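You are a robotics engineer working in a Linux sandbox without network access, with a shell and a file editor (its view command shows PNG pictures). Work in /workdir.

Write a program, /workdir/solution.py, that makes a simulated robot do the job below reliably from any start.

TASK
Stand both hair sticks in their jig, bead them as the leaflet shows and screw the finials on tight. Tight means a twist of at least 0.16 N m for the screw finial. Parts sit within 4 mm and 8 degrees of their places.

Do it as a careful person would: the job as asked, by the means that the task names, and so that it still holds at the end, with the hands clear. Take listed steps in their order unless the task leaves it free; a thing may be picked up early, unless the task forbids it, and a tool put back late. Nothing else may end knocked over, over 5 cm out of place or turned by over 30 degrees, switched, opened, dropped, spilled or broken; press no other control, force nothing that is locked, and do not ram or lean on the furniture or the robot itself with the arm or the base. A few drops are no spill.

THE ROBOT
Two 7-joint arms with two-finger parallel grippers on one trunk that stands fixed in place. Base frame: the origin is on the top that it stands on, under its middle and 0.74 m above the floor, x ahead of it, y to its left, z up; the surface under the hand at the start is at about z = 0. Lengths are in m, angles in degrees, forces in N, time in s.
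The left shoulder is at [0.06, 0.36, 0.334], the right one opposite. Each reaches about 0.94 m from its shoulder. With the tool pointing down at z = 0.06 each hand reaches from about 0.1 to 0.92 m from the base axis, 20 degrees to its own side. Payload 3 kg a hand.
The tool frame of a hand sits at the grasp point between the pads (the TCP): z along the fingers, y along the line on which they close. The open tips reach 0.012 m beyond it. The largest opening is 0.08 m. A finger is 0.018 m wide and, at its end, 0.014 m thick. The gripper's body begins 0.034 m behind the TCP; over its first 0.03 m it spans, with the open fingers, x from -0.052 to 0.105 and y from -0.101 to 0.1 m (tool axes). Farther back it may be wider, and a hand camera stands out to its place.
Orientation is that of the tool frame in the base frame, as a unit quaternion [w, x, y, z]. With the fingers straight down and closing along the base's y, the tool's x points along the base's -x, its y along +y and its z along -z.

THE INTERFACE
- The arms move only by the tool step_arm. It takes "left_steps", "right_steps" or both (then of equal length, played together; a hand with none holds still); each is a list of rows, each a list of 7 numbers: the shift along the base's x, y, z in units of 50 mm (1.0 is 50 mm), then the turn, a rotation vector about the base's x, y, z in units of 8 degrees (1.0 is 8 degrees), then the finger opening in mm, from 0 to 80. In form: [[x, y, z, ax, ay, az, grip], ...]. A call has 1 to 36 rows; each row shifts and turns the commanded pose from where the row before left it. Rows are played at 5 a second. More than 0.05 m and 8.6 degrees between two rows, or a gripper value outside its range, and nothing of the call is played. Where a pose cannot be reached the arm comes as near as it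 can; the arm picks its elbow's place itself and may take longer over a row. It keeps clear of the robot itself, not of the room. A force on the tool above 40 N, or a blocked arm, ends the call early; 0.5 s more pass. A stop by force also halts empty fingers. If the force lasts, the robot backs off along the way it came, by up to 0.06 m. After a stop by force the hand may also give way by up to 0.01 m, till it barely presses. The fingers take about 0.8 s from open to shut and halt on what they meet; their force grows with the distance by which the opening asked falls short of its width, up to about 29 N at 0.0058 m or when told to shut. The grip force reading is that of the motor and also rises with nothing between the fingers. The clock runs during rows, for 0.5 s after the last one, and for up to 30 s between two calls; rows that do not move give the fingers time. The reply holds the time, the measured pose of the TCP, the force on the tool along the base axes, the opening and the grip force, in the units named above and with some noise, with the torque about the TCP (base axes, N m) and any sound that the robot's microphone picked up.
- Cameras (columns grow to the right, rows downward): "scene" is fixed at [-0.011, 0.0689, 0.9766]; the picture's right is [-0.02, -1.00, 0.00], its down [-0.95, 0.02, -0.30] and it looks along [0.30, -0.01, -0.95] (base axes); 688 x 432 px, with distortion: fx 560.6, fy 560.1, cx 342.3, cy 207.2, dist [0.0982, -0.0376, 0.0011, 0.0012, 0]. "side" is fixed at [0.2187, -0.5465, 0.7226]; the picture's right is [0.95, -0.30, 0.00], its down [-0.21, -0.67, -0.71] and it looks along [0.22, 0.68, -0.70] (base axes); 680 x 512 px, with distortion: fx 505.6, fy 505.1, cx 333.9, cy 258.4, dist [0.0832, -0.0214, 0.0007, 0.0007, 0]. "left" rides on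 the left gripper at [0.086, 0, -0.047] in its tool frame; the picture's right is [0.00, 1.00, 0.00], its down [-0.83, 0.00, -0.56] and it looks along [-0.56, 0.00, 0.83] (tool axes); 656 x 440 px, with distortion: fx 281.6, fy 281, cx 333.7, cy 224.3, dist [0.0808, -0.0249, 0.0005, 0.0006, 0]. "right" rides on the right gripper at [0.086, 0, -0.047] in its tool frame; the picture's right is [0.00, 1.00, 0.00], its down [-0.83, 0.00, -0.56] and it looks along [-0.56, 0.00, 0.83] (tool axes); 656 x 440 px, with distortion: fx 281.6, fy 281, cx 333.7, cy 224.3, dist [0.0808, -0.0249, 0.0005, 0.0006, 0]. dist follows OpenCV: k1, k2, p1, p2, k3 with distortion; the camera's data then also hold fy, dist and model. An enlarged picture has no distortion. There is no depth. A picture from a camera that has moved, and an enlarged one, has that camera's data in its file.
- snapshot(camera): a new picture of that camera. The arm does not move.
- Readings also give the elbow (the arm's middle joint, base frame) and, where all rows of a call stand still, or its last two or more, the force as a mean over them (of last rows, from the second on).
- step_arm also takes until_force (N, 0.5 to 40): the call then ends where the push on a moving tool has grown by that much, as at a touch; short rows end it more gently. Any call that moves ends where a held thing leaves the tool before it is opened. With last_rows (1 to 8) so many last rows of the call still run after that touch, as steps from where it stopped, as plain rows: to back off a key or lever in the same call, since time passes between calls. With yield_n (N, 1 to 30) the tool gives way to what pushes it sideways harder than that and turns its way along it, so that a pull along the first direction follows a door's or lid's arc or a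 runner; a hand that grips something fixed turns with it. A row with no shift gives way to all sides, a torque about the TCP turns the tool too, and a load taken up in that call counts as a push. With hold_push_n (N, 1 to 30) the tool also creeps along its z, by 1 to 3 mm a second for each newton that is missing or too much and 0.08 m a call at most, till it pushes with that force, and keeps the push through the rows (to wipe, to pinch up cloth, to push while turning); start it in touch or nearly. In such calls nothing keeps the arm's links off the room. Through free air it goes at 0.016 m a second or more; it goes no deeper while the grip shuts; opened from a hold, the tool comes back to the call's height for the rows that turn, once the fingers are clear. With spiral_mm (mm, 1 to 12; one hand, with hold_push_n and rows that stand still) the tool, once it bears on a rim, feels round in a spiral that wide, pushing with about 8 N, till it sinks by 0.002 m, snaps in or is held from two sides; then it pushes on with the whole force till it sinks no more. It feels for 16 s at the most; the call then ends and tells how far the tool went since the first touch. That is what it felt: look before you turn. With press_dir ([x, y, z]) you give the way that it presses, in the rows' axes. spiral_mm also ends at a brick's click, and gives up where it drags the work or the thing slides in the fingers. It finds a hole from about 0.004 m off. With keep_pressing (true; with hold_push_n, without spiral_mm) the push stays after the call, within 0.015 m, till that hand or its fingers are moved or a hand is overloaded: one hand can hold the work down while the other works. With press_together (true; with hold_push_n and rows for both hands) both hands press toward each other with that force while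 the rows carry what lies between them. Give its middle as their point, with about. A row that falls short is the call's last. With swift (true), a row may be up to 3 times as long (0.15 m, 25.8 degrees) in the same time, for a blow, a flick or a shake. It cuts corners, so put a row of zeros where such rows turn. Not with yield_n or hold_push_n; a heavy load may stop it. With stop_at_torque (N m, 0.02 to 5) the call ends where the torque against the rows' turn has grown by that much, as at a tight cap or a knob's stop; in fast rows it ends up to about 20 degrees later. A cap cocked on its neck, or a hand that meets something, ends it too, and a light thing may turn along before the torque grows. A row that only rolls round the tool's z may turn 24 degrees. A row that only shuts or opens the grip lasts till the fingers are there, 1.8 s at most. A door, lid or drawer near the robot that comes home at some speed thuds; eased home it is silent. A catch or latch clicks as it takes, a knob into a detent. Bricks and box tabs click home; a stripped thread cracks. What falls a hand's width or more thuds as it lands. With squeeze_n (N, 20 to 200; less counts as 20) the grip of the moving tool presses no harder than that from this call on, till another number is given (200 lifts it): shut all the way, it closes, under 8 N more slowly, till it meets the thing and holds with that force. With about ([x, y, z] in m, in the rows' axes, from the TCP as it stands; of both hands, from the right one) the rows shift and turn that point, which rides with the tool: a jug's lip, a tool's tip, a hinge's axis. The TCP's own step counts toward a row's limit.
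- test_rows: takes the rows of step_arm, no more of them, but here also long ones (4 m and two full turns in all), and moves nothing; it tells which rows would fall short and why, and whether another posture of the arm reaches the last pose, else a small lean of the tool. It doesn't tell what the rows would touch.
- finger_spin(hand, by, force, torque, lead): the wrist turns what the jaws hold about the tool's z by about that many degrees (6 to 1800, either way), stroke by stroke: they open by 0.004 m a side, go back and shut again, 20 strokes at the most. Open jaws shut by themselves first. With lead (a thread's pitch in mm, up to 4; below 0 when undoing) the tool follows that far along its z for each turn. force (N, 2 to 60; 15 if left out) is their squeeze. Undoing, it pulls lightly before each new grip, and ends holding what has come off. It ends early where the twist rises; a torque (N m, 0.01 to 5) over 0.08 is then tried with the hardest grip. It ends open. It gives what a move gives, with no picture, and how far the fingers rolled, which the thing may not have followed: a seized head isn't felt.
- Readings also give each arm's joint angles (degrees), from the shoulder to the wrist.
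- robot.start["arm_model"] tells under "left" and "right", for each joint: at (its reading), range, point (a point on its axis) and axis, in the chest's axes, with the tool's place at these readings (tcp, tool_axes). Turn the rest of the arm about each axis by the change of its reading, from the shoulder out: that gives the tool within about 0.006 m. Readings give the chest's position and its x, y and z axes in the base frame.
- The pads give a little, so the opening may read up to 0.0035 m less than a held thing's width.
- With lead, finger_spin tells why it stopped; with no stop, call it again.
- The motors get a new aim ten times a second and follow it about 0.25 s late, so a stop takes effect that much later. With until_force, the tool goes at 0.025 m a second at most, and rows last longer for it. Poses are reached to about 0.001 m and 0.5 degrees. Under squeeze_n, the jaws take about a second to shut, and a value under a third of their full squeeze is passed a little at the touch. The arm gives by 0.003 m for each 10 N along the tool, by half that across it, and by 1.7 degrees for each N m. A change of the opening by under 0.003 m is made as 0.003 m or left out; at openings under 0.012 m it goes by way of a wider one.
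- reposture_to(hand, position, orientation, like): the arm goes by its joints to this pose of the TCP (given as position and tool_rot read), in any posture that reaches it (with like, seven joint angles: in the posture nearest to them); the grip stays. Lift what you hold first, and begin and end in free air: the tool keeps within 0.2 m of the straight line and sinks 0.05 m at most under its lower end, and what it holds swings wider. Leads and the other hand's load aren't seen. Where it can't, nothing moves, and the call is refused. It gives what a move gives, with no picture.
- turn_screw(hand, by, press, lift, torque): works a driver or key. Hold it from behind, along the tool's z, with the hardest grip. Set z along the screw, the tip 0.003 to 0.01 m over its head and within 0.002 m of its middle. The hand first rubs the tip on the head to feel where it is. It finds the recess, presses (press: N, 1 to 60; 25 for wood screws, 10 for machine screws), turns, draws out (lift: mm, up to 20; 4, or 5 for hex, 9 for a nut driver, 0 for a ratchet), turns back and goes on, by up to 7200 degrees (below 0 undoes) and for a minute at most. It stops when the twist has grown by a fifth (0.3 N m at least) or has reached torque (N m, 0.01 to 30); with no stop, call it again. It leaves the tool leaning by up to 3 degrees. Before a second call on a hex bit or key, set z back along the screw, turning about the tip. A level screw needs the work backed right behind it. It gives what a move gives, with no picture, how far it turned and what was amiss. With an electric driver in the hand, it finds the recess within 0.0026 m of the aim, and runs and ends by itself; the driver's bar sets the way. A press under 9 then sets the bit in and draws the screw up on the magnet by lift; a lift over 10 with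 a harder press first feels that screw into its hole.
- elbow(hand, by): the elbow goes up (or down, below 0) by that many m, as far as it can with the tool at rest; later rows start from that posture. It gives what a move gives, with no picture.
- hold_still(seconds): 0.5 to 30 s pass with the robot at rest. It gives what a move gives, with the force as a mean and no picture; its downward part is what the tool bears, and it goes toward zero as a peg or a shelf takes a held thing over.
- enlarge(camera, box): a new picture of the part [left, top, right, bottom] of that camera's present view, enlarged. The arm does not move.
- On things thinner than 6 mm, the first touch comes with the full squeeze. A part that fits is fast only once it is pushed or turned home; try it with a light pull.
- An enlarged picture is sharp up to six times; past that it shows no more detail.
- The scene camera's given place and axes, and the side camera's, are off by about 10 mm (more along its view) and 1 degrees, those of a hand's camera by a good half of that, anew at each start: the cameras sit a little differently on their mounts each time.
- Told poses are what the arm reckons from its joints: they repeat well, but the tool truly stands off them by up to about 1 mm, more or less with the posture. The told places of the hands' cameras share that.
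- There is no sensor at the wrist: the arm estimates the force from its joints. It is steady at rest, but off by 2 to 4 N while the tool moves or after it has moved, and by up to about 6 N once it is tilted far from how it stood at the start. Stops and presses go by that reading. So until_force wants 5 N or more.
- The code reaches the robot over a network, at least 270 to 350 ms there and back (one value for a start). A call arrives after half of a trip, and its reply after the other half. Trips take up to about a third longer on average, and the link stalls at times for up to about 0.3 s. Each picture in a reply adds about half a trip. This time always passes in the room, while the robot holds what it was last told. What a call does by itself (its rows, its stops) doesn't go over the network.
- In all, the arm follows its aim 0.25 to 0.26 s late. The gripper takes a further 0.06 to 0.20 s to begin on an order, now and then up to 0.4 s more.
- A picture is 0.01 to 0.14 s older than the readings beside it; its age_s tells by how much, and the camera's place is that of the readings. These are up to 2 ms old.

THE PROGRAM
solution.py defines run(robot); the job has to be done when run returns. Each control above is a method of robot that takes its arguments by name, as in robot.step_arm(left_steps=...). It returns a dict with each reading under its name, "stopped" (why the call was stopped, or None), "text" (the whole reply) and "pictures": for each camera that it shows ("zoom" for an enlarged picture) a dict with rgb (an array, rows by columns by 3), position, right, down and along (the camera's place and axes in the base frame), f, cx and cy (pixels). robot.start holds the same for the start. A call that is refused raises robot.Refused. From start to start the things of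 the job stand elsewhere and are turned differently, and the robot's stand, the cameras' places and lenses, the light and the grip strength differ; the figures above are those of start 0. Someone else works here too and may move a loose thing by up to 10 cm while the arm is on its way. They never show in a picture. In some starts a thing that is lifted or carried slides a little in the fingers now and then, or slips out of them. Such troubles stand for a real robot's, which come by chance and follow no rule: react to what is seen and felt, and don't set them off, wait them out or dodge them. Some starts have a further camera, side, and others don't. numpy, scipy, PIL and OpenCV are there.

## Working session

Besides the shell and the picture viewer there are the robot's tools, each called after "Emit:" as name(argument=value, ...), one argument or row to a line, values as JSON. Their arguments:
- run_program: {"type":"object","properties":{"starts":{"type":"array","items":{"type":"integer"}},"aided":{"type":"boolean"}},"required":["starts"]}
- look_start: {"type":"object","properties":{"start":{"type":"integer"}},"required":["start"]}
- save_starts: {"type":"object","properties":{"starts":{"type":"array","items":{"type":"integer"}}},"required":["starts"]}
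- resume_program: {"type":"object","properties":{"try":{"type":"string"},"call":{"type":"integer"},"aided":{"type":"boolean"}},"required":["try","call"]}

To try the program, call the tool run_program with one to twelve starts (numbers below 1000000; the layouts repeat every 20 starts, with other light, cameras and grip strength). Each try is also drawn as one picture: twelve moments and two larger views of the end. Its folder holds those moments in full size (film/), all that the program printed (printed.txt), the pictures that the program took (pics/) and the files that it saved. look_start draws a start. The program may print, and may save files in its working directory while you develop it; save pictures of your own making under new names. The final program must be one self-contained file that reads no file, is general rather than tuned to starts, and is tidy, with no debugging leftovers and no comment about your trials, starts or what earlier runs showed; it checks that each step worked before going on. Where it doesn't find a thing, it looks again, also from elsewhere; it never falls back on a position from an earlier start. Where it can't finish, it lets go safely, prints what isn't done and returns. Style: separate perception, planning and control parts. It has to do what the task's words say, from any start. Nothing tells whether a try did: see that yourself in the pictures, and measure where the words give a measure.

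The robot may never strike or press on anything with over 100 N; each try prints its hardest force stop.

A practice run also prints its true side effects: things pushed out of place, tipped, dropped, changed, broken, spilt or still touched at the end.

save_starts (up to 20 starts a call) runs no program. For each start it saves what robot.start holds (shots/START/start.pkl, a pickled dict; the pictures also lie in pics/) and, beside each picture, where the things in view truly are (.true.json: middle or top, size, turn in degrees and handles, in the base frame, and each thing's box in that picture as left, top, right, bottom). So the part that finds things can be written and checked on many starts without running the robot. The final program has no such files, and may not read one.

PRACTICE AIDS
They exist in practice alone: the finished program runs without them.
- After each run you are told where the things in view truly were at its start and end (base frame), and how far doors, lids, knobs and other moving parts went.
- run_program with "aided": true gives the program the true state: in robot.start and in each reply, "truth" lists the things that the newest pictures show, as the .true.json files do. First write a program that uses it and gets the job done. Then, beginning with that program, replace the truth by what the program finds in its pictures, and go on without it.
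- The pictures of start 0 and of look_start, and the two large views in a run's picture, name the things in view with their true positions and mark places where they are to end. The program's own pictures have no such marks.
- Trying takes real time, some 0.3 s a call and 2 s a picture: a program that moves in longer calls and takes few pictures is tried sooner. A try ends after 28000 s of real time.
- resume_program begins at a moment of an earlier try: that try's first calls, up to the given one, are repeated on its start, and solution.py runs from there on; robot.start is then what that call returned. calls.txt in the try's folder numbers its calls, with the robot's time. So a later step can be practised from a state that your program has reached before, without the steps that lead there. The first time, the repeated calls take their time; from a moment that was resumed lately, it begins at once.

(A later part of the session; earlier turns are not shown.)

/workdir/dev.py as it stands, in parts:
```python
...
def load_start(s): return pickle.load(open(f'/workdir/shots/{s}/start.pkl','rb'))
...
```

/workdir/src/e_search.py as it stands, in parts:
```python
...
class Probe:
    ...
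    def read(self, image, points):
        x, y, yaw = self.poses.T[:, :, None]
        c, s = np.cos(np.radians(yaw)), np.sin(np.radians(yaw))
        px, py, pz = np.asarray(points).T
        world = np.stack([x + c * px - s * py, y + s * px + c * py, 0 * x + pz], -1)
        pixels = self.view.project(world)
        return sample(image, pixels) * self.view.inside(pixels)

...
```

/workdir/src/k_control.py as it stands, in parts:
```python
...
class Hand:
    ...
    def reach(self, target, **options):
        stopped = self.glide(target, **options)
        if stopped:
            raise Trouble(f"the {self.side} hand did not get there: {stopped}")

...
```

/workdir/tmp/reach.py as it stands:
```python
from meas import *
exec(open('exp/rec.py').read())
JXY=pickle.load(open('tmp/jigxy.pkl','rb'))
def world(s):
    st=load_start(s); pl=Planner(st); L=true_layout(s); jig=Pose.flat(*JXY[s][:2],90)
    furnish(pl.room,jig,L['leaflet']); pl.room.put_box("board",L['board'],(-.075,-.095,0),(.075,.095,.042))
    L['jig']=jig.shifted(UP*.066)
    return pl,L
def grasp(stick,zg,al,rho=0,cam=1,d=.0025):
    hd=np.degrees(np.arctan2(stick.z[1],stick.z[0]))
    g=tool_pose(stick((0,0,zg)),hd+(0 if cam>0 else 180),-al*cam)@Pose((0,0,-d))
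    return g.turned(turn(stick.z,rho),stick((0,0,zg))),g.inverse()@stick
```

View /workdir/tmp/m.png

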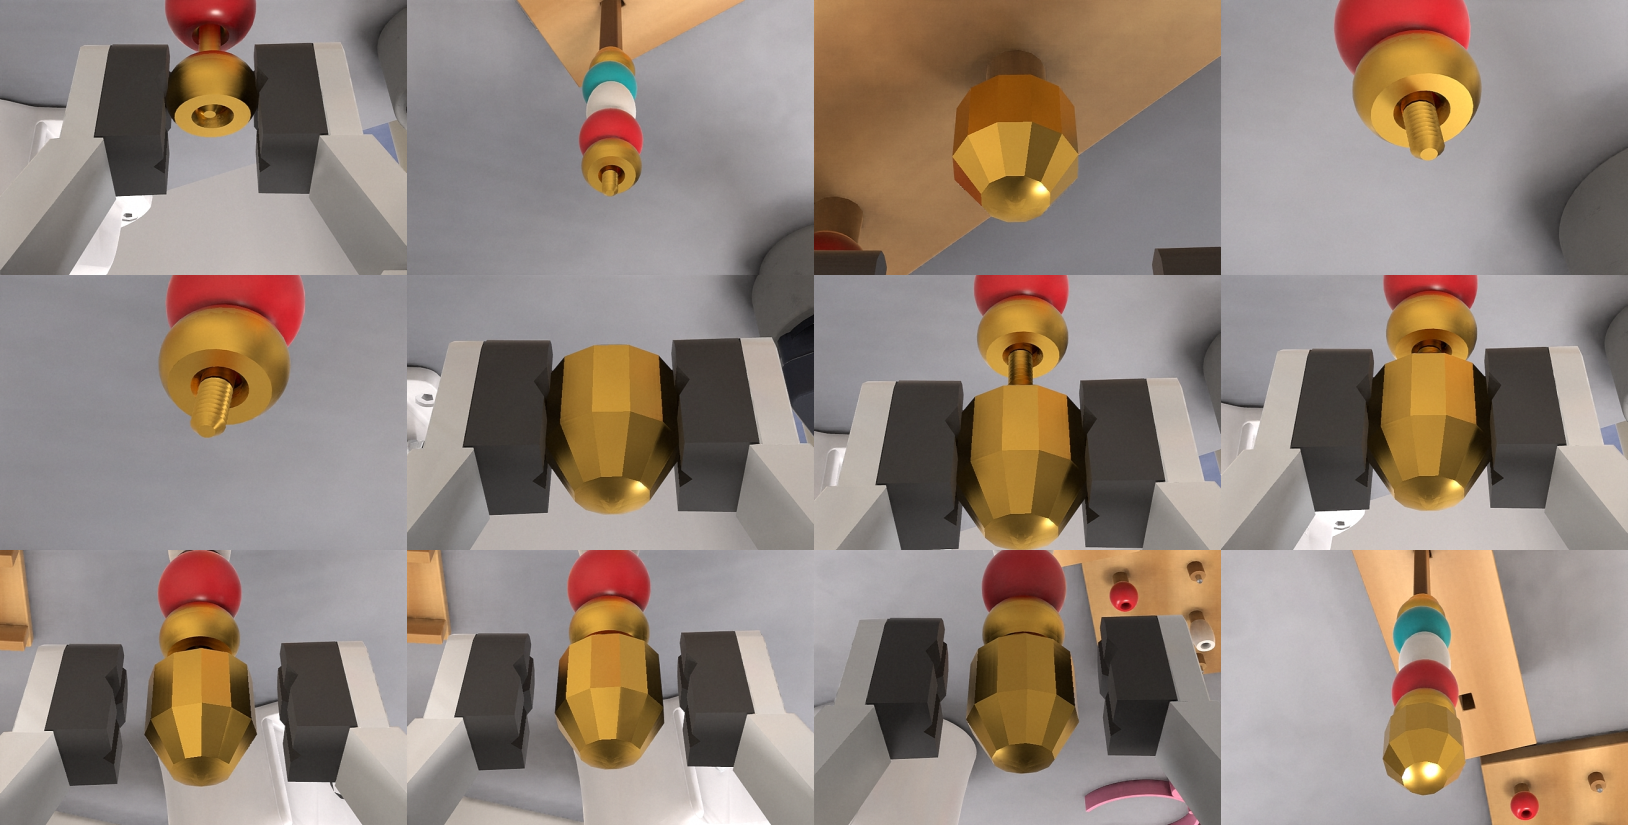

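View /workdir/tmp/m2.png

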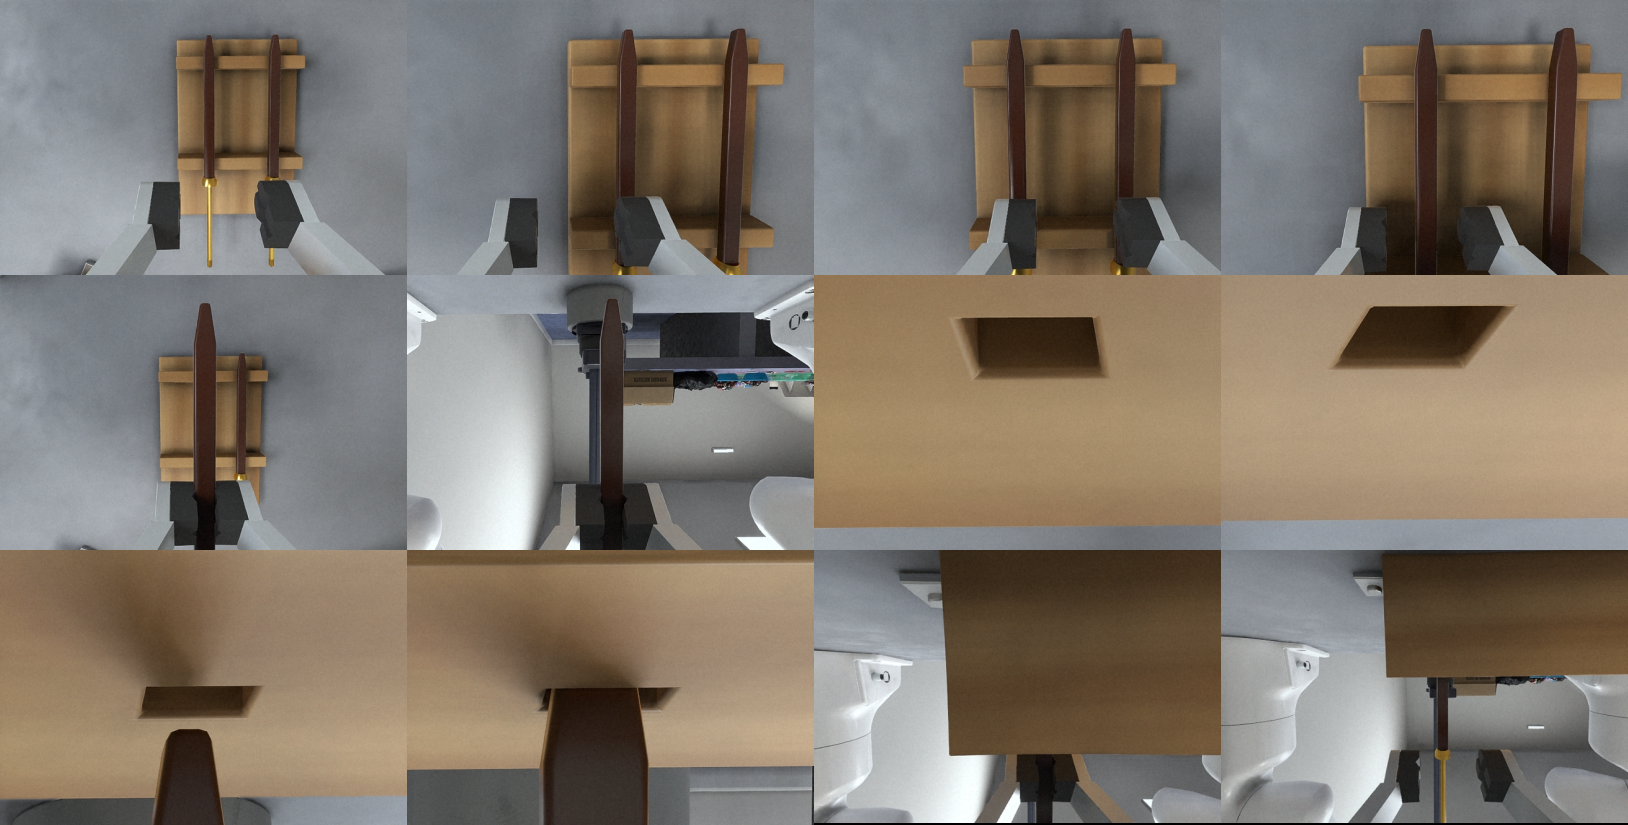

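```bash
cd /workdir; python3 - <<E
exec(open('tmp/reach.py').read())
for s in range(20):
    pl,L=world(s); j=L['jig'].p
    st=load_start(s)
    print(s,'jig',(j[:2]*1000).round(),*[f"{n} {((L[n].p-j)[:2]*1000).round()} {L[n].yaw:.0f}" for n in('rest','board','leaflet')],'side' in st['pictures'], np.round(st['arm_model']['left']['point'][0],3))
print(pl.arms['left'].low,pl.arms['left'].high)
E
```

```text
0 jig [281.  85.] rest [-23. 249.] -75 board [  -0. -232.] -66 leaflet [213. -44.] -81 True [0.06 0.36 0.  ]
1 jig [238.  30.] rest [ 31. 262.] -89 board [ -95. -214.] -113 leaflet [203. 103.] -85 True [0.06 0.36 0.  ]
2 jig [276. -22.] rest [ 74. 262.] -67 board [  89. -207.] -95 leaflet [245. -28.] -89 True [0.06 0.36 0.  ]
3 jig [237.  27.] rest [114. 231.] -88 board [  36. -197.] -104 leaflet [217.  85.] -85 True [0.06 0.36 0.  ]
4 jig [288.  29.] rest [-30. 264.] -109 board [ -78. -192.] -51 leaflet [ 176. -118.] -78 True [0.06 0.36 0.  ]
5 jig [233.  34.] rest [-106.  129.] -87 board [  38. -206.] -80 leaflet [142. 116.] -83 True [0.06 0.36 0.  ]
6 jig [275. 467.] rest [-69. 294.] -75 board [  15. -227.] -75 leaflet [203. -11.] -103 True [0.06 0.36 0.  ]
7 jig [289. -11.] rest [-12. 237.] -59 board [  51. -211.] -58 leaflet [242.  48.] -89 True [0.06 0.36 0.  ]
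8 jig [288. -21.] rest [-69. 186.] -69 board [  30. -254.] -108 leaflet [175.  87.] -83 True [0.06 0.36 0.  ]
9 jig [234.  41.] rest [ 64. 184.] -69 board [  38. -252.] -82 leaflet [210.  10.] -96 True [0.06 0.36 0.  ]
10 jig [300.  75.] rest [-32. 213.] -73 board [ -60. -236.] -105 leaflet [158.  87.] -102 True [0.06 0.36 0.  ]
11 jig [286. -39.] rest [-19. 295.] -92 board [  51. -208.] -67 leaflet [208. -43.] -85 True [0.06 0.36 0.  ]
12 jig [289. 477.] rest [-138.  224.] -69 board [  -9. -198.] -101 leaflet [229.  26.] -94 True [0.06 0.36 0.  ]
13 jig [290.  71.] rest [-44. 236.] -92 board [ -98. -195.] -69 leaflet [178.  94.] -81 True [0.06 0.36 0.  ]
14 jig [234.  29.] rest [ 22. 237.] -72 board [  49. -250.] -119 leaflet [215. -81.] -97 True [0.06 0.36 0.  ]
15 jig [229. -18.] rest [124. 122.] -67 board [ 111. -204.] -103 leaflet [247.  28.] -92 True [0.06 0.36 0.  ]
16 jig [234.  39.] rest [ 52. 198.] -72 board [ 102. -226.] -76 leaflet [228.  33.] -90 True [0.06 0.36 0.  ]
17 jig [276.  85.] rest [-52. 159.] -120 board [  35. -250.] -93 leaflet [ 185. -118.] -83 True [0.06 0.36 0.  ]
18 jig [280. -12.] rest [ 13. 231.] -119 board [  28. -208.] -83 leaflet [171. -53.] -93 True [0.06 0.36 0.  ]
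19 jig [220.  34.] rest [127. 211.] -58 board [  21. -205.] -108 leaflet [235.  13.] -89 True [0.06 0.36 0.  ]
[-164.  -99. -164.    6. -164.  -33. -209.] [164.  99. 164. 174. 164. 179. 119.]
```

```bash
cd /workdir; cat > solution.py <<'E'
import numpy as np
from scipy.spatial.transform import Rotation
def yaw(r):
    w,x,y,z=r['left_tool_rot']; m=Rotation.from_quat([x,y,z,w]).as_matrix(); return np.degrees(np.arctan2(m[1,0],m[0,0]))
def show(tag,r):
    extra=[l for l in r['text'].split('\n') if not l.startswith(('left_','right_','chest','time'))]
    print(tag,'yaw %.1f'%yaw(r),'M',r['left_moment'],'F',r['left_wrist_force'],'g',r['left_grip_width'],r['left_grasp_force'],'j7',r['left_joint angles'][6],extra)
def tr(robot):
    r=robot.snapshot(camera='left')
    print([(t['name'],t['centre'],t['yaw'],t['tilt']) for t in r.get('truth',[]) if t['centre'][2]>.09 and t['name'] in('hair stick','screw finial')])
def run(robot):
    def roll(d,g,n=1,**k): return robot.step_arm(left_steps=[[0,0,0,0,0,-d/8/n,g]]*n+[[0,0,0,0,0,0,g]]*2,**k)
    for k in range(3): show('still',robot.hold_still(seconds=.5))
    show('still3',robot.hold_still(seconds=3))
    for d in (-6,-6,4,4,4): show(f'free {d}',roll(d,29))
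    tr(robot)
    show('shut',roll(0,0,4)); tr(robot)
    for k in range(24):
        r=roll(2.5,0); show(f'+{2.5*(k+1)}',r)
        if k%3==2: tr(robot)
    show('open',roll(0,29,4)); tr(robot)
E
```

```text
(no output)
```

Emit:
resume_program(
  try="011_start2",
  call=226,
  aided=true,
)

```text
start 2: the program ran to its end; ended at 561 s after 46 calls; force stops 0; side effects: none; picture: runs/012_start2/film.png
truly, at the start (base frame, m): hair stick middle [0.333, 0.215, 0.025], turned 23.0 degrees; spacer bead middle [0.389, -0.231, 0.024], turned -95.0 degrees; round bead middle [0.289, -0.273, 0.028], turned -95.0 degrees; barrel bead middle [0.345, -0.177, 0.028], turned -95.0 degrees; round bead middle [0.437, -0.235, 0.028], turned -95.0 degrees; spacer bead middle [0.337, -0.277, 0.024], turned -95.0 degrees; hair stick middle [0.379, 0.234, 0.025], turned 23.0 degrees; round bead middle [0.297, -0.173, 0.028], turned -95.0 degrees; barrel bead middle [0.385, -0.281, 0.028], turned -95.0 degrees; barrel bead middle [0.341, -0.227, 0.028], turned -95.0 degrees; round bead middle [0.441, -0.185, 0.028], turned -95.0 degrees; screw finial middle [0.293, -0.223, 0.03], turned 85.0 degrees; screw finial middle [0.432, -0.285, 0.03], turned 85.0 degrees; bead board middle [0.365, -0.229, 0.013], turned -95.0 degrees; leaflet middle [0.617, -0.049, 0.133], turned -89.0 degrees; snap pearl middle [0.397, -0.5, 0.027], turned 90.0 degrees
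truly, at the end (base frame, m): hair stick middle [0.285, 0.02, 0.102], turned -81.0 degrees; spacer bead middle [0.285, 0.02, 0.129], turned -65.0 degrees; round bead middle [0.285, 0.02, 0.14], turned -57.0 degrees; barrel bead middle [0.285, 0.02, 0.156], turned -66.0 degrees; round bead middle [0.285, 0.02, 0.171], turned -67.0 degrees; spacer bead middle [0.285, 0.02, 0.183], turned -69.0 degrees; hair stick middle [0.379, 0.234, 0.025], turned 23.0 degrees; round bead middle [0.297, -0.173, 0.028], turned -95.0 degrees; barrel bead middle [0.385, -0.281, 0.028], turned -95.0 degrees; barrel bead middle [0.341, -0.227, 0.028], turned -95.0 degrees; round bead middle [0.441, -0.185, 0.028], turned -95.0 degrees; screw finial middle [0.285, 0.02, 0.197], turned 31.0 degrees; screw finial middle [0.433, -0.285, 0.03], turned 85.0 degrees; stick rest middle [0.35, 0.24, 0.011], turned -67.0 degrees; bead board middle [0.365, -0.229, 0.013], turned -95.0 degrees; leaflet middle [0.617, -0.049, 0.133], turned -89.0 degrees
.02, 0.102], -109.0, 0), ('screw finial', [0.285, 0.02, 0.197], 21.0, 0)]
+32.5 yaw 42.7 M [0.03, 0.31, 0.03] F [3.7, 0.6, -2.6] g 0.0175 37.6 j7 -84.1 ["left joints allow a turn about the tool's z of: [130.0, -240.0]"]
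+35.0 yaw 40.2 M [-0.15, 0.17, 0.09] F [2.7, 1.6, -1.2] g 0.0175 38.0 j7 -86.5 ["left joints allow a turn about the tool's z of: [130.0, -240.0]"]
+37.5 yaw 37.7 M [-0.12, -0.03, 0.14] F [2.0, 0.6, -1.1] g 0.0175 38.0 j7 -89.0 ["left joints allow a turn about the tool's z of: [120.0, -250.0]"]
[('hair stick', [0.285, 0.02, 0.102], -110.0, 0), ('screw finial', [0.285, 0.021, 0.197], 18.0, 0)]
+40.0 yaw 35.5 M [-0.08, 0.05, 0.17] F [0.9, 0.8, -1.6] g 0.0175 38.1 j7 -91.2 ["left joints allow a turn about the tool's z of: [120.0, -250.0]"]
+42.5 yaw 32.9 M [-0.08, -0.14, 0.23] F [-0.9, 1.0, -1.3] g 0.0175 37.9 j7 -93.7 ["left joints allow a turn about the tool's z of: [120.0, -250.0]"]
+45.0 yaw 30.4 M [0.08, -0.22, 0.15] F [-0.4, -0.3, -0.7] g 0.0175 38.1 j7 -96.1 ["left joints allow a turn about the tool's z of: [120.0, -250.0]"]
[('hair stick', [0.285, 0.02, 0.102], -111.0, 0), ('screw finial', [0.285, 0.021, 0.197], 13.0, 0)]
+47.5 yaw 28.0 M [-0.06, -0.16, 0.23] F [-1.0, 0.1, -0.6] g 0.0175 38.0 j7 -98.5 ["left joints allow a turn about the tool's z of: [110.0, -260.0]"]
+50.0 yaw 25.2 M [-0.15, -0.03, 0.26] F [0.8, 0.5, -1.9] g 0.0178 37.7 j7 -101.3 ["left joints allow a turn about the tool's z of: [110.0, -260.0]"]
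+52.5 yaw 22.7 M [-0.24, 0.04, 0.25] F [-0.7, 1.9, -1.8] g 0.0178 37.9 j7 -103.7 ["left joints allow a turn about the tool's z of: [110.0, -260.0]"]
[('hair stick', [0.285, 0.02, 0.102], -112.0, 0), ('screw finial', [0.285, 0.021, 0.197], 6.0, 0)]
+55.0 yaw 20.4 M [-0.12, -0.11, 0.37] F [-0.8, 0.6, -1.1] g 0.0178 37.7 j7 -106.0 ["left joints allow a turn about the tool's z of: [110.0, -260.0]"]
+57.5 yaw 18.1 M [-0.18, -0.05, 0.38] F [-0.6, 2.4, -1.1] g 0.0178 38.0 j7 -108.3 ["left joints allow a turn about the tool's z of: [100.0, -270.0]"]
+60.0 yaw 15.4 M [-0.16, -0.24, 0.26] F [0.0, 0.5, -0.9] g 0.0178 37.8 j7 -110.9 ["left joints allow a turn about the tool's z of: [100.0, -270.0]"]
[('hair stick', [0.285, 0.02, 0.102], -112.0, 0), ('screw finial', [0.285, 0.021, 0.197], 0.0, 0)]
open yaw 14.8 M [-0.12, -0.2, -0.01] F [-1.2, 1.2, -0.8] g 0.0288 0.0 j7 -111.4 ["left joints allow a turn about the tool's z of: [100.0, -270.0]"]
[('hair stick', [0.285, 0.02, 0.102], -81.0, 0), ('screw finial', [0.285, 0.02, 0.197], 31.0, 0)]
```

```bash
cd /workdir; sed 's/\["left joints.*//' runs/012_start2/printed.txt
```

```text
still yaw 74.7 M [-0.08, -0.2, -0.04] F [-0.9, 0.9, -1.6] g 0.0293 0.1 j7 -53.1 []
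still yaw 74.7 M [-0.05, -0.17, -0.04] F [-0.8, 0.6, -1.6] g 0.0293 0.0 j7 -53.1 []
still yaw 74.7 M [-0.1, -0.17, -0.05] F [-0.7, 0.9, -1.6] g 0.0293 0.1 j7 -53.1 []
still3 yaw 74.7 M [-0.1, -0.19, -0.02] F [-0.8, 0.9, -1.6] g 0.0293 0.0 j7 -53.1 []
free -6 yaw 80.6 M [-0.04, -0.13, 0.03] F [-1.3, 1.6, -1.5] g 0.0293 0.1 j7 -47.3 
free -6 yaw 87.0 M [0.03, -0.04, 0.04] F [0.7, 0.3, -0.9] g 0.0293 0.1 j7 -41.1 
free 4 yaw 82.9 M [0.05, -0.19, 0.06] F [0.4, -0.3, -1.5] g 0.0293 0.1 j7 -45.0 
free 4 yaw 79.1 M [-0.1, -0.16, 0.06] F [-1.2, 0.7, -0.7] g 0.0293 0.0 j7 -48.8 
free 4 yaw 75.0 M [-0.09, -0.11, 0.06] F [-0.3, 1.5, -1.4] g 0.0293 0.2 j7 -52.7 
[('hair stick', [0.285, 0.02, 0.102], -94.0, 0), ('screw finial', [0.285, 0.02, 0.197], 40.0, 0)]
shut yaw 75.0 M [-0.09, -0.14, 0.07] F [-0.6, 1.5, -1.6] g 0.018 37.6 j7 -52.7 
[('hair stick', [0.285, 0.02, 0.102], -94.0, 0), ('screw finial', [0.285, 0.02, 0.197], 40.0, 0)]
+2.5 yaw 72.4 M [-0.18, -0.22, 0.02] F [-0.2, 2.0, -0.8] g 0.018 37.6 j7 -55.3 
+5.0 yaw 70.1 M [-0.15, -0.21, 0.01] F [-0.5, 1.4, -0.5] g 0.018 37.8 j7 -57.5 
+7.5 yaw 67.7 M [0.0, -0.06, -0.01] F [0.5, 0.1, -0.3] g 0.018 37.7 j7 -59.9 
[('hair stick', [0.285, 0.02, 0.102], -102.0, 0), ('screw finial', [0.285, 0.02, 0.197], 33.0, 0)]
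+10.0 yaw 65.1 M [0.02, -0.1, -0.01] F [0.3, 0.1, -1.6] g 0.018 37.6 j7 -62.4 
+12.5 yaw 62.6 M [0.0, 0.15, 0.01] F [2.3, 0.9, -0.6] g 0.018 38.1 j7 -64.9 
+15.0 yaw 60.3 M [-0.04, -0.07, 0.07] F [0.5, 1.1, -1.5] g 0.018 38.5 j7 -67.2 
[('hair stick', [0.285, 0.02, 0.102], -109.0, 0), ('screw finial', [0.285, 0.02, 0.197], 25.0, 0)]
+17.5 yaw 57.7 M [-0.07, -0.17, 0.13] F [-0.6, 1.0, -2.4] g 0.018 38.4 j7 -69.6 
+20.0 yaw 55.5 M [-0.17, 0.07, 0.13] F [1.1, 1.5, -1.0] g 0.018 38.0 j7 -72.1 
+22.5 yaw 52.7 M [-0.05, -0.01, 0.2] F [0.1, 0.1, -0.1] g 0.018 38.2 j7 -74.6 
[('hair stick', [0.285, 0.02, 0.102], -110.0, 0), ('screw finial', [0.285, 0.02, 0.197], 22.0, 0)]
+25.0 yaw 50.4 M [-0.15, 0.05, 0.13] F [1.2, 1.3, -0.1] g 0.0178 37.3 j7 -76.8 
+27.5 yaw 47.8 M [0.02, 0.2, 0.18] F [2.0, 0.2, -1.7] g 0.0178 38.0 j7 -79.0 
+30.0 yaw 45.4 M [0.04, 0.07, 0.15] F [1.1, 0.0, -2.1] g 0.0175 38.0 j7 -81.4 
[('hair stick', [0.285, 0.02, 0.102], -109.0, 0), ('screw finial', [0.285, 0.02, 0.197], 21.0, 0)]
+32.5 yaw 42.7 M [0.03, 0.31, 0.03] F [3.7, 0.6, -2.6] g 0.0175 37.6 j7 -84.1 
+35.0 yaw 40.2 M [-0.15, 0.17, 0.09] F [2.7, 1.6, -1.2] g 0.0175 38.0 j7 -86.5 
+37.5 yaw 37.7 M [-0.12, -0.03, 0.14] F [2.0, 0.6, -1.1] g 0.0175 38.0 j7 -89.0 
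[('hair stick', [0.285, 0.02, 0.102], -110.0, 0), ('screw finial', [0.285, 0.021, 0.197], 18.0, 0)]
+40.0 yaw 35.5 M [-0.08, 0.05, 0.17] F [0.9, 0.8, -1.6] g 0.0175 38.1 j7 -91.2 
+42.5 yaw 32.9 M [-0.08, -0.14, 0.23] F [-0.9, 1.0, -1.3] g 0.0175 37.9 j7 -93.7 
+45.0 yaw 30.4 M [0.08, -0.22, 0.15] F [-0.4, -0.3, -0.7] g 0.0175 38.1 j7 -96.1 
[('hair stick', [0.285, 0.02, 0.102], -111.0, 0), ('screw finial', [0.285, 0.021, 0.197], 13.0, 0)]
+47.5 yaw 28.0 M [-0.06, -0.16, 0.23] F [-1.0, 0.1, -0.6] g 0.0175 38.0 j7 -98.5 
+50.0 yaw 25.2 M [-0.15, -0.03, 0.26] F [0.8, 0.5, -1.9] g 0.0178 37.7 j7 -101.3 
+52.5 yaw 22.7 M [-0.24, 0.04, 0.25] F [-0.7, 1.9, -1.8] g 0.0178 37.9 j7 -103.7 
[('hair stick', [0.285, 0.02, 0.102], -112.0, 0), ('screw finial', [0.285, 0.021, 0.197], 6.0, 0)]
+55.0 yaw 20.4 M [-0.12, -0.11, 0.37] F [-0.8, 0.6, -1.1] g 0.0178 37.7 j7 -106.0 
+57.5 yaw 18.1 M [-0.18, -0.05, 0.38] F [-0.6, 2.4, -1.1] g 0.0178 38.0 j7 -108.3 
+60.0 yaw 15.4 M [-0.16, -0.24, 0.26] F [0.0, 0.5, -0.9] g 0.0178 37.8 j7 -110.9 
[('hair stick', [0.285, 0.02, 0.102], -112.0, 0), ('screw finial', [0.285, 0.021, 0.197], 0.0, 0)]
open yaw 14.8 M [-0.12, -0.2, -0.01] F [-1.2, 1.2, -0.8] g 0.0288 0.0 j7 -111.4 
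[('hair stick', [0.285, 0.02, 0.102], -81.0, 0), ('screw finial', [0.285, 0.02, 0.197], 31.0, 0)]
```

```bash
cd /workdir; cat > solution.py <<'E'
import numpy as np
from scipy.spatial.transform import Rotation
def yaw(r):
    w,x,y,z=r['left_tool_rot']; m=Rotation.from_quat([x,y,z,w]).as_matrix(); return np.degrees(np.arctan2(m[1,0],m[0,0]))
def show(tag,r):
    extra=[l[:60] for l in r['text'].split('\n') if not l.startswith(('left_','right_','chest','time','left joints'))]
    print(tag,'yaw %.1f'%yaw(r),'Mz',r['left_moment'][2],'g',r['left_grip_width'],*extra,end=' | ')
def tr(robot):
    r=robot.snapshot(camera='left')
    print([t['yaw'] for t in r.get('truth',[]) if t['centre'][2]>.09 and t['name'] in('hair stick','screw finial')])
def run(robot):
    def roll(d,g,n=1,**k): return robot.step_arm(left_steps=[[0,0,0,0,0,-d/8/n,g]]*n+[[0,0,0,0,0,0,g]]*2,**k)
    y0=yaw(robot.hold_still(seconds=.5))
    for lim,n in ((.04,7),(.08,7),(.12,7),(.04,30),(.08,30),(.12,30)):
        r=roll(140,29,n,stop_at_torque=lim); show(f'free {lim} {n}',r); print()
        roll((yaw(r)-y0+180)%360-180,29,8)
    for lim in (.1,.15,.2,.25,.3):
        show('shut',roll(0,0,4)); tr(robot)
        show(f'lim {lim}',roll(60,0,30,stop_at_torque=lim)); tr(robot)
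        show('back',roll(-22,0,6)); tr(robot)
        show('open',roll(0,29,4)); tr(robot)
    roll(-120,29,8)
    show('shut',roll(0,0,4)); tr(robot)
    for k in range(18):
        r=roll(8,0,2); show(f'+{8*(k+1)}',r); tr(robot)
    show('open',roll(0,29,4)); tr(robot)
E
```

```text
(no output)
```

Emit:
resume_program(
  try="011_start2",
  call=226,
  aided=true,
)

```text
start 2: the program ran to its end; ended at 655 s after 94 calls; force stops 0; side effects: none; picture: runs/013_start2/film.png
truly, at the start (base frame, m): hair stick middle [0.333, 0.215, 0.025], turned 23.0 degrees; spacer bead middle [0.389, -0.231, 0.024], turned -95.0 degrees; round bead middle [0.289, -0.273, 0.028], turned -95.0 degrees; barrel bead middle [0.345, -0.177, 0.028], turned -95.0 degrees; round bead middle [0.437, -0.235, 0.028], turned -95.0 degrees; spacer bead middle [0.337, -0.277, 0.024], turned -95.0 degrees; hair stick middle [0.379, 0.234, 0.025], turned 23.0 degrees; round bead middle [0.297, -0.173, 0.028], turned -95.0 degrees; barrel bead middle [0.385, -0.281, 0.028], turned -95.0 degrees; barrel bead middle [0.341, -0.227, 0.028], turned -95.0 degrees; round bead middle [0.441, -0.185, 0.028], turned -95.0 degrees; screw finial middle [0.293, -0.223, 0.03], turned 85.0 degrees; screw finial middle [0.432, -0.285, 0.03], turned 85.0 degrees; bead board middle [0.365, -0.229, 0.013], turned -95.0 degrees; leaflet middle [0.617, -0.049, 0.133], turned -89.0 degrees; snap pearl middle [0.397, -0.5, 0.027], turned 90.0 degrees
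truly, at the end (base frame, m): hair stick middle [0.285, 0.019, 0.102], turned -84.0 degrees; spacer bead middle [0.285, 0.018, 0.129], turned -68.0 degrees; round bead middle [0.285, 0.019, 0.14], turned -61.0 degrees; barrel bead middle [0.286, 0.018, 0.156], turned -70.0 degrees; round bead middle [0.286, 0.017, 0.171], turned -71.0 degrees; spacer bead middle [0.286, 0.017, 0.183], turned -73.0 degrees; hair stick middle [0.379, 0.234, 0.025], turned 23.0 degrees; round bead middle [0.297, -0.173, 0.028], turned -95.0 degrees; barrel bead middle [0.385, -0.281, 0.028], turned -95.0 degrees; barrel bead middle [0.341, -0.227, 0.028], turned -95.0 degrees; round bead middle [0.441, -0.185, 0.028], turned -95.0 degrees; screw finial middle [0.285, 0.017, 0.197], turned -7.0 degrees; screw finial middle [0.433, -0.285, 0.03], turned 85.0 degrees; stick rest middle [0.35, 0.24, 0.011], turned -67.0 degrees; bead board middle [0.365, -0.229, 0.013], turned -95.0 degrees; leaflet middle [0.617, -0.049, 0.133], turned -89.0 degrees
 in row 3 (left hand): the torque grew by the amount  | 
free 0.12 7 yaw -65.4 Mz 0.0 g 0.0293 | 
free 0.04 30 yaw 64.0 Mz 0.1 g 0.0293 stopped in row 3 (left hand): the torque grew by the amount  | 
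free 0.08 30 yaw -65.2 Mz 0.01 g 0.0293 | 
free 0.12 30 yaw -65.2 Mz 0.02 g 0.0293 | 
shut yaw 74.6 Mz -0.08 g 0.018 | [-94.0, 40.0]
lim 0.1 yaw 64.2 Mz 0.1 g 0.018 stopped in row 6 (left hand): the torque grew by the amount  | [-105.0, 30.0]
back yaw 86.4 Mz 0.04 g 0.018 | [-83.0, 52.0]
open yaw 86.4 Mz 0.02 g 0.0288 | [-83.0, 52.0]
shut yaw 86.4 Mz 0.03 g 0.018 | [-83.0, 52.0]
lim 0.15 yaw 54.8 Mz 0.27 g 0.0178 stopped in row 17 (left hand): the torque grew by the amount | [-109.0, 24.0]
back yaw 76.7 Mz 0.07 g 0.0178 | [-87.0, 46.0]
open yaw 76.7 Mz 0.08 g 0.0288 | [-87.0, 46.0]
shut yaw 76.7 Mz 0.07 g 0.0178 | [-87.0, 46.0]
lim 0.2 yaw 53.4 Mz 0.3 g 0.0178 stopped in row 13 (left hand): the torque grew by the amount | [-109.0, 23.0]
back yaw 75.2 Mz 0.09 g 0.0178 | [-87.0, 45.0]
open yaw 75.2 Mz 0.08 g 0.0288 | [-87.0, 45.0]
shut yaw 75.2 Mz 0.09 g 0.0178 | [-87.0, 45.0]
lim 0.25 yaw 17.1 Mz 0.31 g 0.0175 stopped in row 31 (left hand): the torque grew by the amount | [-111.0, 2.0]
back yaw 38.8 Mz 0.02 g 0.0175 | [-89.0, 23.0]
open yaw 38.8 Mz 0.02 g 0.0286 | [-89.0, 23.0]
shut yaw 38.8 Mz 0.01 g 0.0175 | [-89.0, 23.0]
lim 0.3 yaw 16.1 Mz 0.25 g 0.0175 stopped in row 13 (left hand): the torque grew by the amount | [-111.0, 1.0]
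back yaw 37.8 Mz 0.03 g 0.0175 | [-89.0, 22.0]
open yaw 37.8 Mz 0.01 g 0.0286 | [-89.0, 22.0]
shut yaw 157.9 Mz 0.08 g 0.018 | [-89.0, 22.0]
+8 yaw 149.6 Mz -0.01 g 0.018 | [-97.0, 14.0]
+16 yaw 142.1 Mz 0.04 g 0.018 | [-105.0, 7.0]
+24 yaw 134.5 Mz 0.23 g 0.018 | [-111.0, 0.0]
+32 yaw 126.3 Mz 0.28 g 0.018 | [-111.0, -1.0]
+40 yaw 117.9 Mz 0.01 g 0.0175 | [-108.0, 1.0]
+48 yaw 110.4 Mz 0.22 g 0.0173 | [-110.0, -2.0]
+56 yaw 102.5 Mz 0.26 g 0.0173 | [-112.0, -5.0]
+64 yaw 94.2 Mz 0.21 g 0.0173 | [-113.0, -11.0]
+72 yaw 86.2 Mz 0.35 g 0.0175 | [-113.0, -17.0]
+80 yaw 78.7 Mz 0.35 g 0.0175 | [-114.0, -24.0]
+88 yaw 70.5 Mz 0.38 g 0.0178 | [-114.0, -29.0]
+96 yaw 62.1 Mz 0.25 g 0.018 | [-111.0, -28.0]
+104 yaw 53.9 Mz 0.07 g 0.0175 | [-107.0, -25.0]
+112 yaw 46.1 Mz 0.22 g 0.0173 | [-110.0, -27.0]
+120 yaw 38.5 Mz 0.35 g 0.0173 | [-112.0, -30.0]
+128 yaw 30.5 Mz 0.25 g 0.0173 | [-113.0, -33.0]
+136 yaw 22.5 Mz 0.3 g 0.0178 | [-112.0, -34.0]
+144 yaw 14.3 Mz 0.22 g 0.018 | [-112.0, -34.0]
open yaw 13.8 Mz -0.04 g 0.0288 | [-84.0, -7.0]
```

```bash
cd /workdir; head -32 runs/013_start2/printed.txt
```

```text
free 0.04 7 yaw 65.3 Mz -0.06 g 0.0293 stopped in row 2 (left hand): the torque grew by the amount  | 
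free 0.08 7 yaw 59.1 Mz 0.05 g 0.0293 stopped in row 3 (left hand): the torque grew by the amount  | 
free 0.12 7 yaw -65.4 Mz 0.0 g 0.0293 | 
free 0.04 30 yaw 64.0 Mz 0.1 g 0.0293 stopped in row 3 (left hand): the torque grew by the amount  | 
free 0.08 30 yaw -65.2 Mz 0.01 g 0.0293 | 
free 0.12 30 yaw -65.2 Mz 0.02 g 0.0293 | 
shut yaw 74.6 Mz -0.08 g 0.018 | [-94.0, 40.0]
lim 0.1 yaw 64.2 Mz 0.1 g 0.018 stopped in row 6 (left hand): the torque grew by the amount  | [-105.0, 30.0]
back yaw 86.4 Mz 0.04 g 0.018 | [-83.0, 52.0]
open yaw 86.4 Mz 0.02 g 0.0288 | [-83.0, 52.0]
shut yaw 86.4 Mz 0.03 g 0.018 | [-83.0, 52.0]
lim 0.15 yaw 54.8 Mz 0.27 g 0.0178 stopped in row 17 (left hand): the torque grew by the amount | [-109.0, 24.0]
back yaw 76.7 Mz 0.07 g 0.0178 | [-87.0, 46.0]
open yaw 76.7 Mz 0.08 g 0.0288 | [-87.0, 46.0]
shut yaw 76.7 Mz 0.07 g 0.0178 | [-87.0, 46.0]
lim 0.2 yaw 53.4 Mz 0.3 g 0.0178 stopped in row 13 (left hand): the torque grew by the amount | [-109.0, 23.0]
back yaw 75.2 Mz 0.09 g 0.0178 | [-87.0, 45.0]
open yaw 75.2 Mz 0.08 g 0.0288 | [-87.0, 45.0]
shut yaw 75.2 Mz 0.09 g 0.0178 | [-87.0, 45.0]
lim 0.25 yaw 17.1 Mz 0.31 g 0.0175 stopped in row 31 (left hand): the torque grew by the amount | [-111.0, 2.0]
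back yaw 38.8 Mz 0.02 g 0.0175 | [-89.0, 23.0]
open yaw 38.8 Mz 0.02 g 0.0286 | [-89.0, 23.0]
shut yaw 38.8 Mz 0.01 g 0.0175 | [-89.0, 23.0]
lim 0.3 yaw 16.1 Mz 0.25 g 0.0175 stopped in row 13 (left hand): the torque grew by the amount | [-111.0, 1.0]
back yaw 37.8 Mz 0.03 g 0.0175 | [-89.0, 22.0]
open yaw 37.8 Mz 0.01 g 0.0286 | [-89.0, 22.0]
shut yaw 157.9 Mz 0.08 g 0.018 | [-89.0, 22.0]
+8 yaw 149.6 Mz -0.01 g 0.018 | [-97.0, 14.0]
+16 yaw 142.1 Mz 0.04 g 0.018 | [-105.0, 7.0]
+24 yaw 134.5 Mz 0.23 g 0.018 | [-111.0, 0.0]
+32 yaw 126.3 Mz 0.28 g 0.018 | [-111.0, -1.0]
+40 yaw 117.9 Mz 0.01 g 0.0175 | [-108.0, 1.0]
```

```bash
cd /workdir; cat > solution.py <<'E'
import numpy as np
from scipy.spatial.transform import Rotation
def run(robot):
    def rel():
        r=robot.snapshot(camera='left'); d={t['name']:t['yaw'] for t in r.get('truth',[]) if t['centre'][2]>.09}
        return int(d['screw finial']-d['hair stick'])%360, int(d['hair stick'])
    def roll(d,g,n=1,**k):
        r=robot.step_arm(left_steps=[[0,0,0,0,0,-d/8/n,g]]*n+[[0,0,0,0,0,0,g]]*2,**k)
        extra=[l[:80] for l in r['text'].split('\n') if not l.startswith(('left_','right_','chest','time','left joints'))]
        if extra: print(extra)
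        return r['left_moment'][2]
    roll(0,0,4)
    print('undo',[(roll(-10,0,2),rel()) for k in range(14)])
    print('do',[(roll(6,0,2),rel()) for k in range(32)])
    for k in range(4):
        roll(0,29,4); roll(-120,29,8); roll(0,0,4)
        print('more',[(roll(20,0,5),rel()) for k in range(6)])
    roll(0,29,4)
E
```

```text
(no output)
```

Emit:
resume_program(
  try="011_start2",
  call=226,
  aided=true,
)

```text
start 2: the program ran to its end; ended at 700 s after 154 calls; force stops 0; side effects: none; picture: runs/014_start2/film.png
truly, at the start (base frame, m): hair stick middle [0.333, 0.215, 0.025], turned 23.0 degrees; spacer bead middle [0.389, -0.231, 0.024], turned -95.0 degrees; round bead middle [0.289, -0.273, 0.028], turned -95.0 degrees; barrel bead middle [0.345, -0.177, 0.028], turned -95.0 degrees; round bead middle [0.437, -0.235, 0.028], turned -95.0 degrees; spacer bead middle [0.337, -0.277, 0.024], turned -95.0 degrees; hair stick middle [0.379, 0.234, 0.025], turned 23.0 degrees; round bead middle [0.297, -0.173, 0.028], turned -95.0 degrees; barrel bead middle [0.385, -0.281, 0.028], turned -95.0 degrees; barrel bead middle [0.341, -0.227, 0.028], turned -95.0 degrees; round bead middle [0.441, -0.185, 0.028], turned -95.0 degrees; screw finial middle [0.293, -0.223, 0.03], turned 85.0 degrees; screw finial middle [0.432, -0.285, 0.03], turned 85.0 degrees; bead board middle [0.365, -0.229, 0.013], turned -95.0 degrees; leaflet middle [0.617, -0.049, 0.133], turned -89.0 degrees; snap pearl middle [0.397, -0.5, 0.027], turned 90.0 degrees
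truly, at the end (base frame, m): hair stick middle [0.285, 0.02, 0.102], turned -95.0 degrees; spacer bead middle [0.285, 0.02, 0.129], turned -79.0 degrees; round bead middle [0.285, 0.02, 0.14], turned -72.0 degrees; barrel bead middle [0.285, 0.019, 0.156], turned -82.0 degrees; round bead middle [0.285, 0.019, 0.171], turned -83.0 degrees; spacer bead middle [0.285, 0.02, 0.183], turned -86.0 degrees; hair stick middle [0.379, 0.234, 0.025], turned 23.0 degrees; round bead middle [0.297, -0.173, 0.028], turned -95.0 degrees; barrel bead middle [0.385, -0.281, 0.028], turned -95.0 degrees; barrel bead middle [0.341, -0.227, 0.028], turned -95.0 degrees; round bead middle [0.441, -0.185, 0.028], turned -95.0 degrees; screw finial middle [0.285, 0.02, 0.197], turned -30.0 degrees; screw finial middle [0.433, -0.285, 0.03], turned 85.0 degrees; stick rest middle [0.35, 0.24, 0.011], turned -67.0 degrees; bead board middle [0.365, -0.229, 0.013], turned -95.0 degrees; leaflet middle [0.617, -0.049, 0.133], turned -89.0 degrees
undo [(0.0, (134, -84)), (-0.11, (135, -75)), (0.01, (140, -70)), (-0.13, (151, -71)), (-0.16, (162, -72)), (-0.08, (173, -73)), (-0.08, (185, -75)), (0.07, (196, -76)), (-0.1, (207, -77)), (-0.05, (218, -78)), (0.04, (229, -79)), (-0.05, (241, -81)), (0.05, (251, -81)), (0.04, (261, -81))]
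do [(0.04, (261, -87)), (0.08, (261, -93)), (0.09, (261, -98)), (0.0, (254, -98)), (0.05, (249, -99)), (0.1, (244, -100)), (0.02, (238, -100)), (0.07, (234, -101)), (0.08, (227, -101)), (0.06, (222, -102)), (0.09, (217, -103)), (0.13, (211, -103)), (-0.04, (206, -104)), (0.09, (201, -105)), (0.2, (195, -105)), (0.08, (191, -106)), (0.09, (186, -107)), (0.07, (180, -107)), (0.19, (174, -108)), (0.19, (169, -108)), (0.11, (164, -109)), (0.11, (158, -109)), (0.14, (153, -110)), (0.18, (150, -109)), (0.12, (149, -108)), (0.17, (148, -110)), (0.24, (143, -110)), (0.24, (140, -111)), (0.18, (134, -111)), (0.22, (129, -111)), (0.22, (124, -112)), (0.25, (119, -112))]
more [(-0.01, (118, -104)), (0.28, (110, -112)), (0.24, (95, -113)), (0.29, (84, -111)), (0.37, (83, -112)), (0.18, (81, -111))]
more [(0.24, (81, -111)), (0.32, (79, -111)), (0.13, (79, -109)), (0.43, (78, -114)), (0.22, (77, -109)), (0.27, (76, -113))]
more [(0.01, (75, -103)), (0.16, (74, -111)), (0.17, (73, -110)), (0.29, (72, -113)), (0.05, (71, -108)), (0.19, (70, -112))]
more [(0.0, (70, -106)), (0.26, (69, -113)), (0.19, (68, -110)), (0.22, (67, -111)), (0.18, (66, -110)), (0.33, (66, -113))]
```

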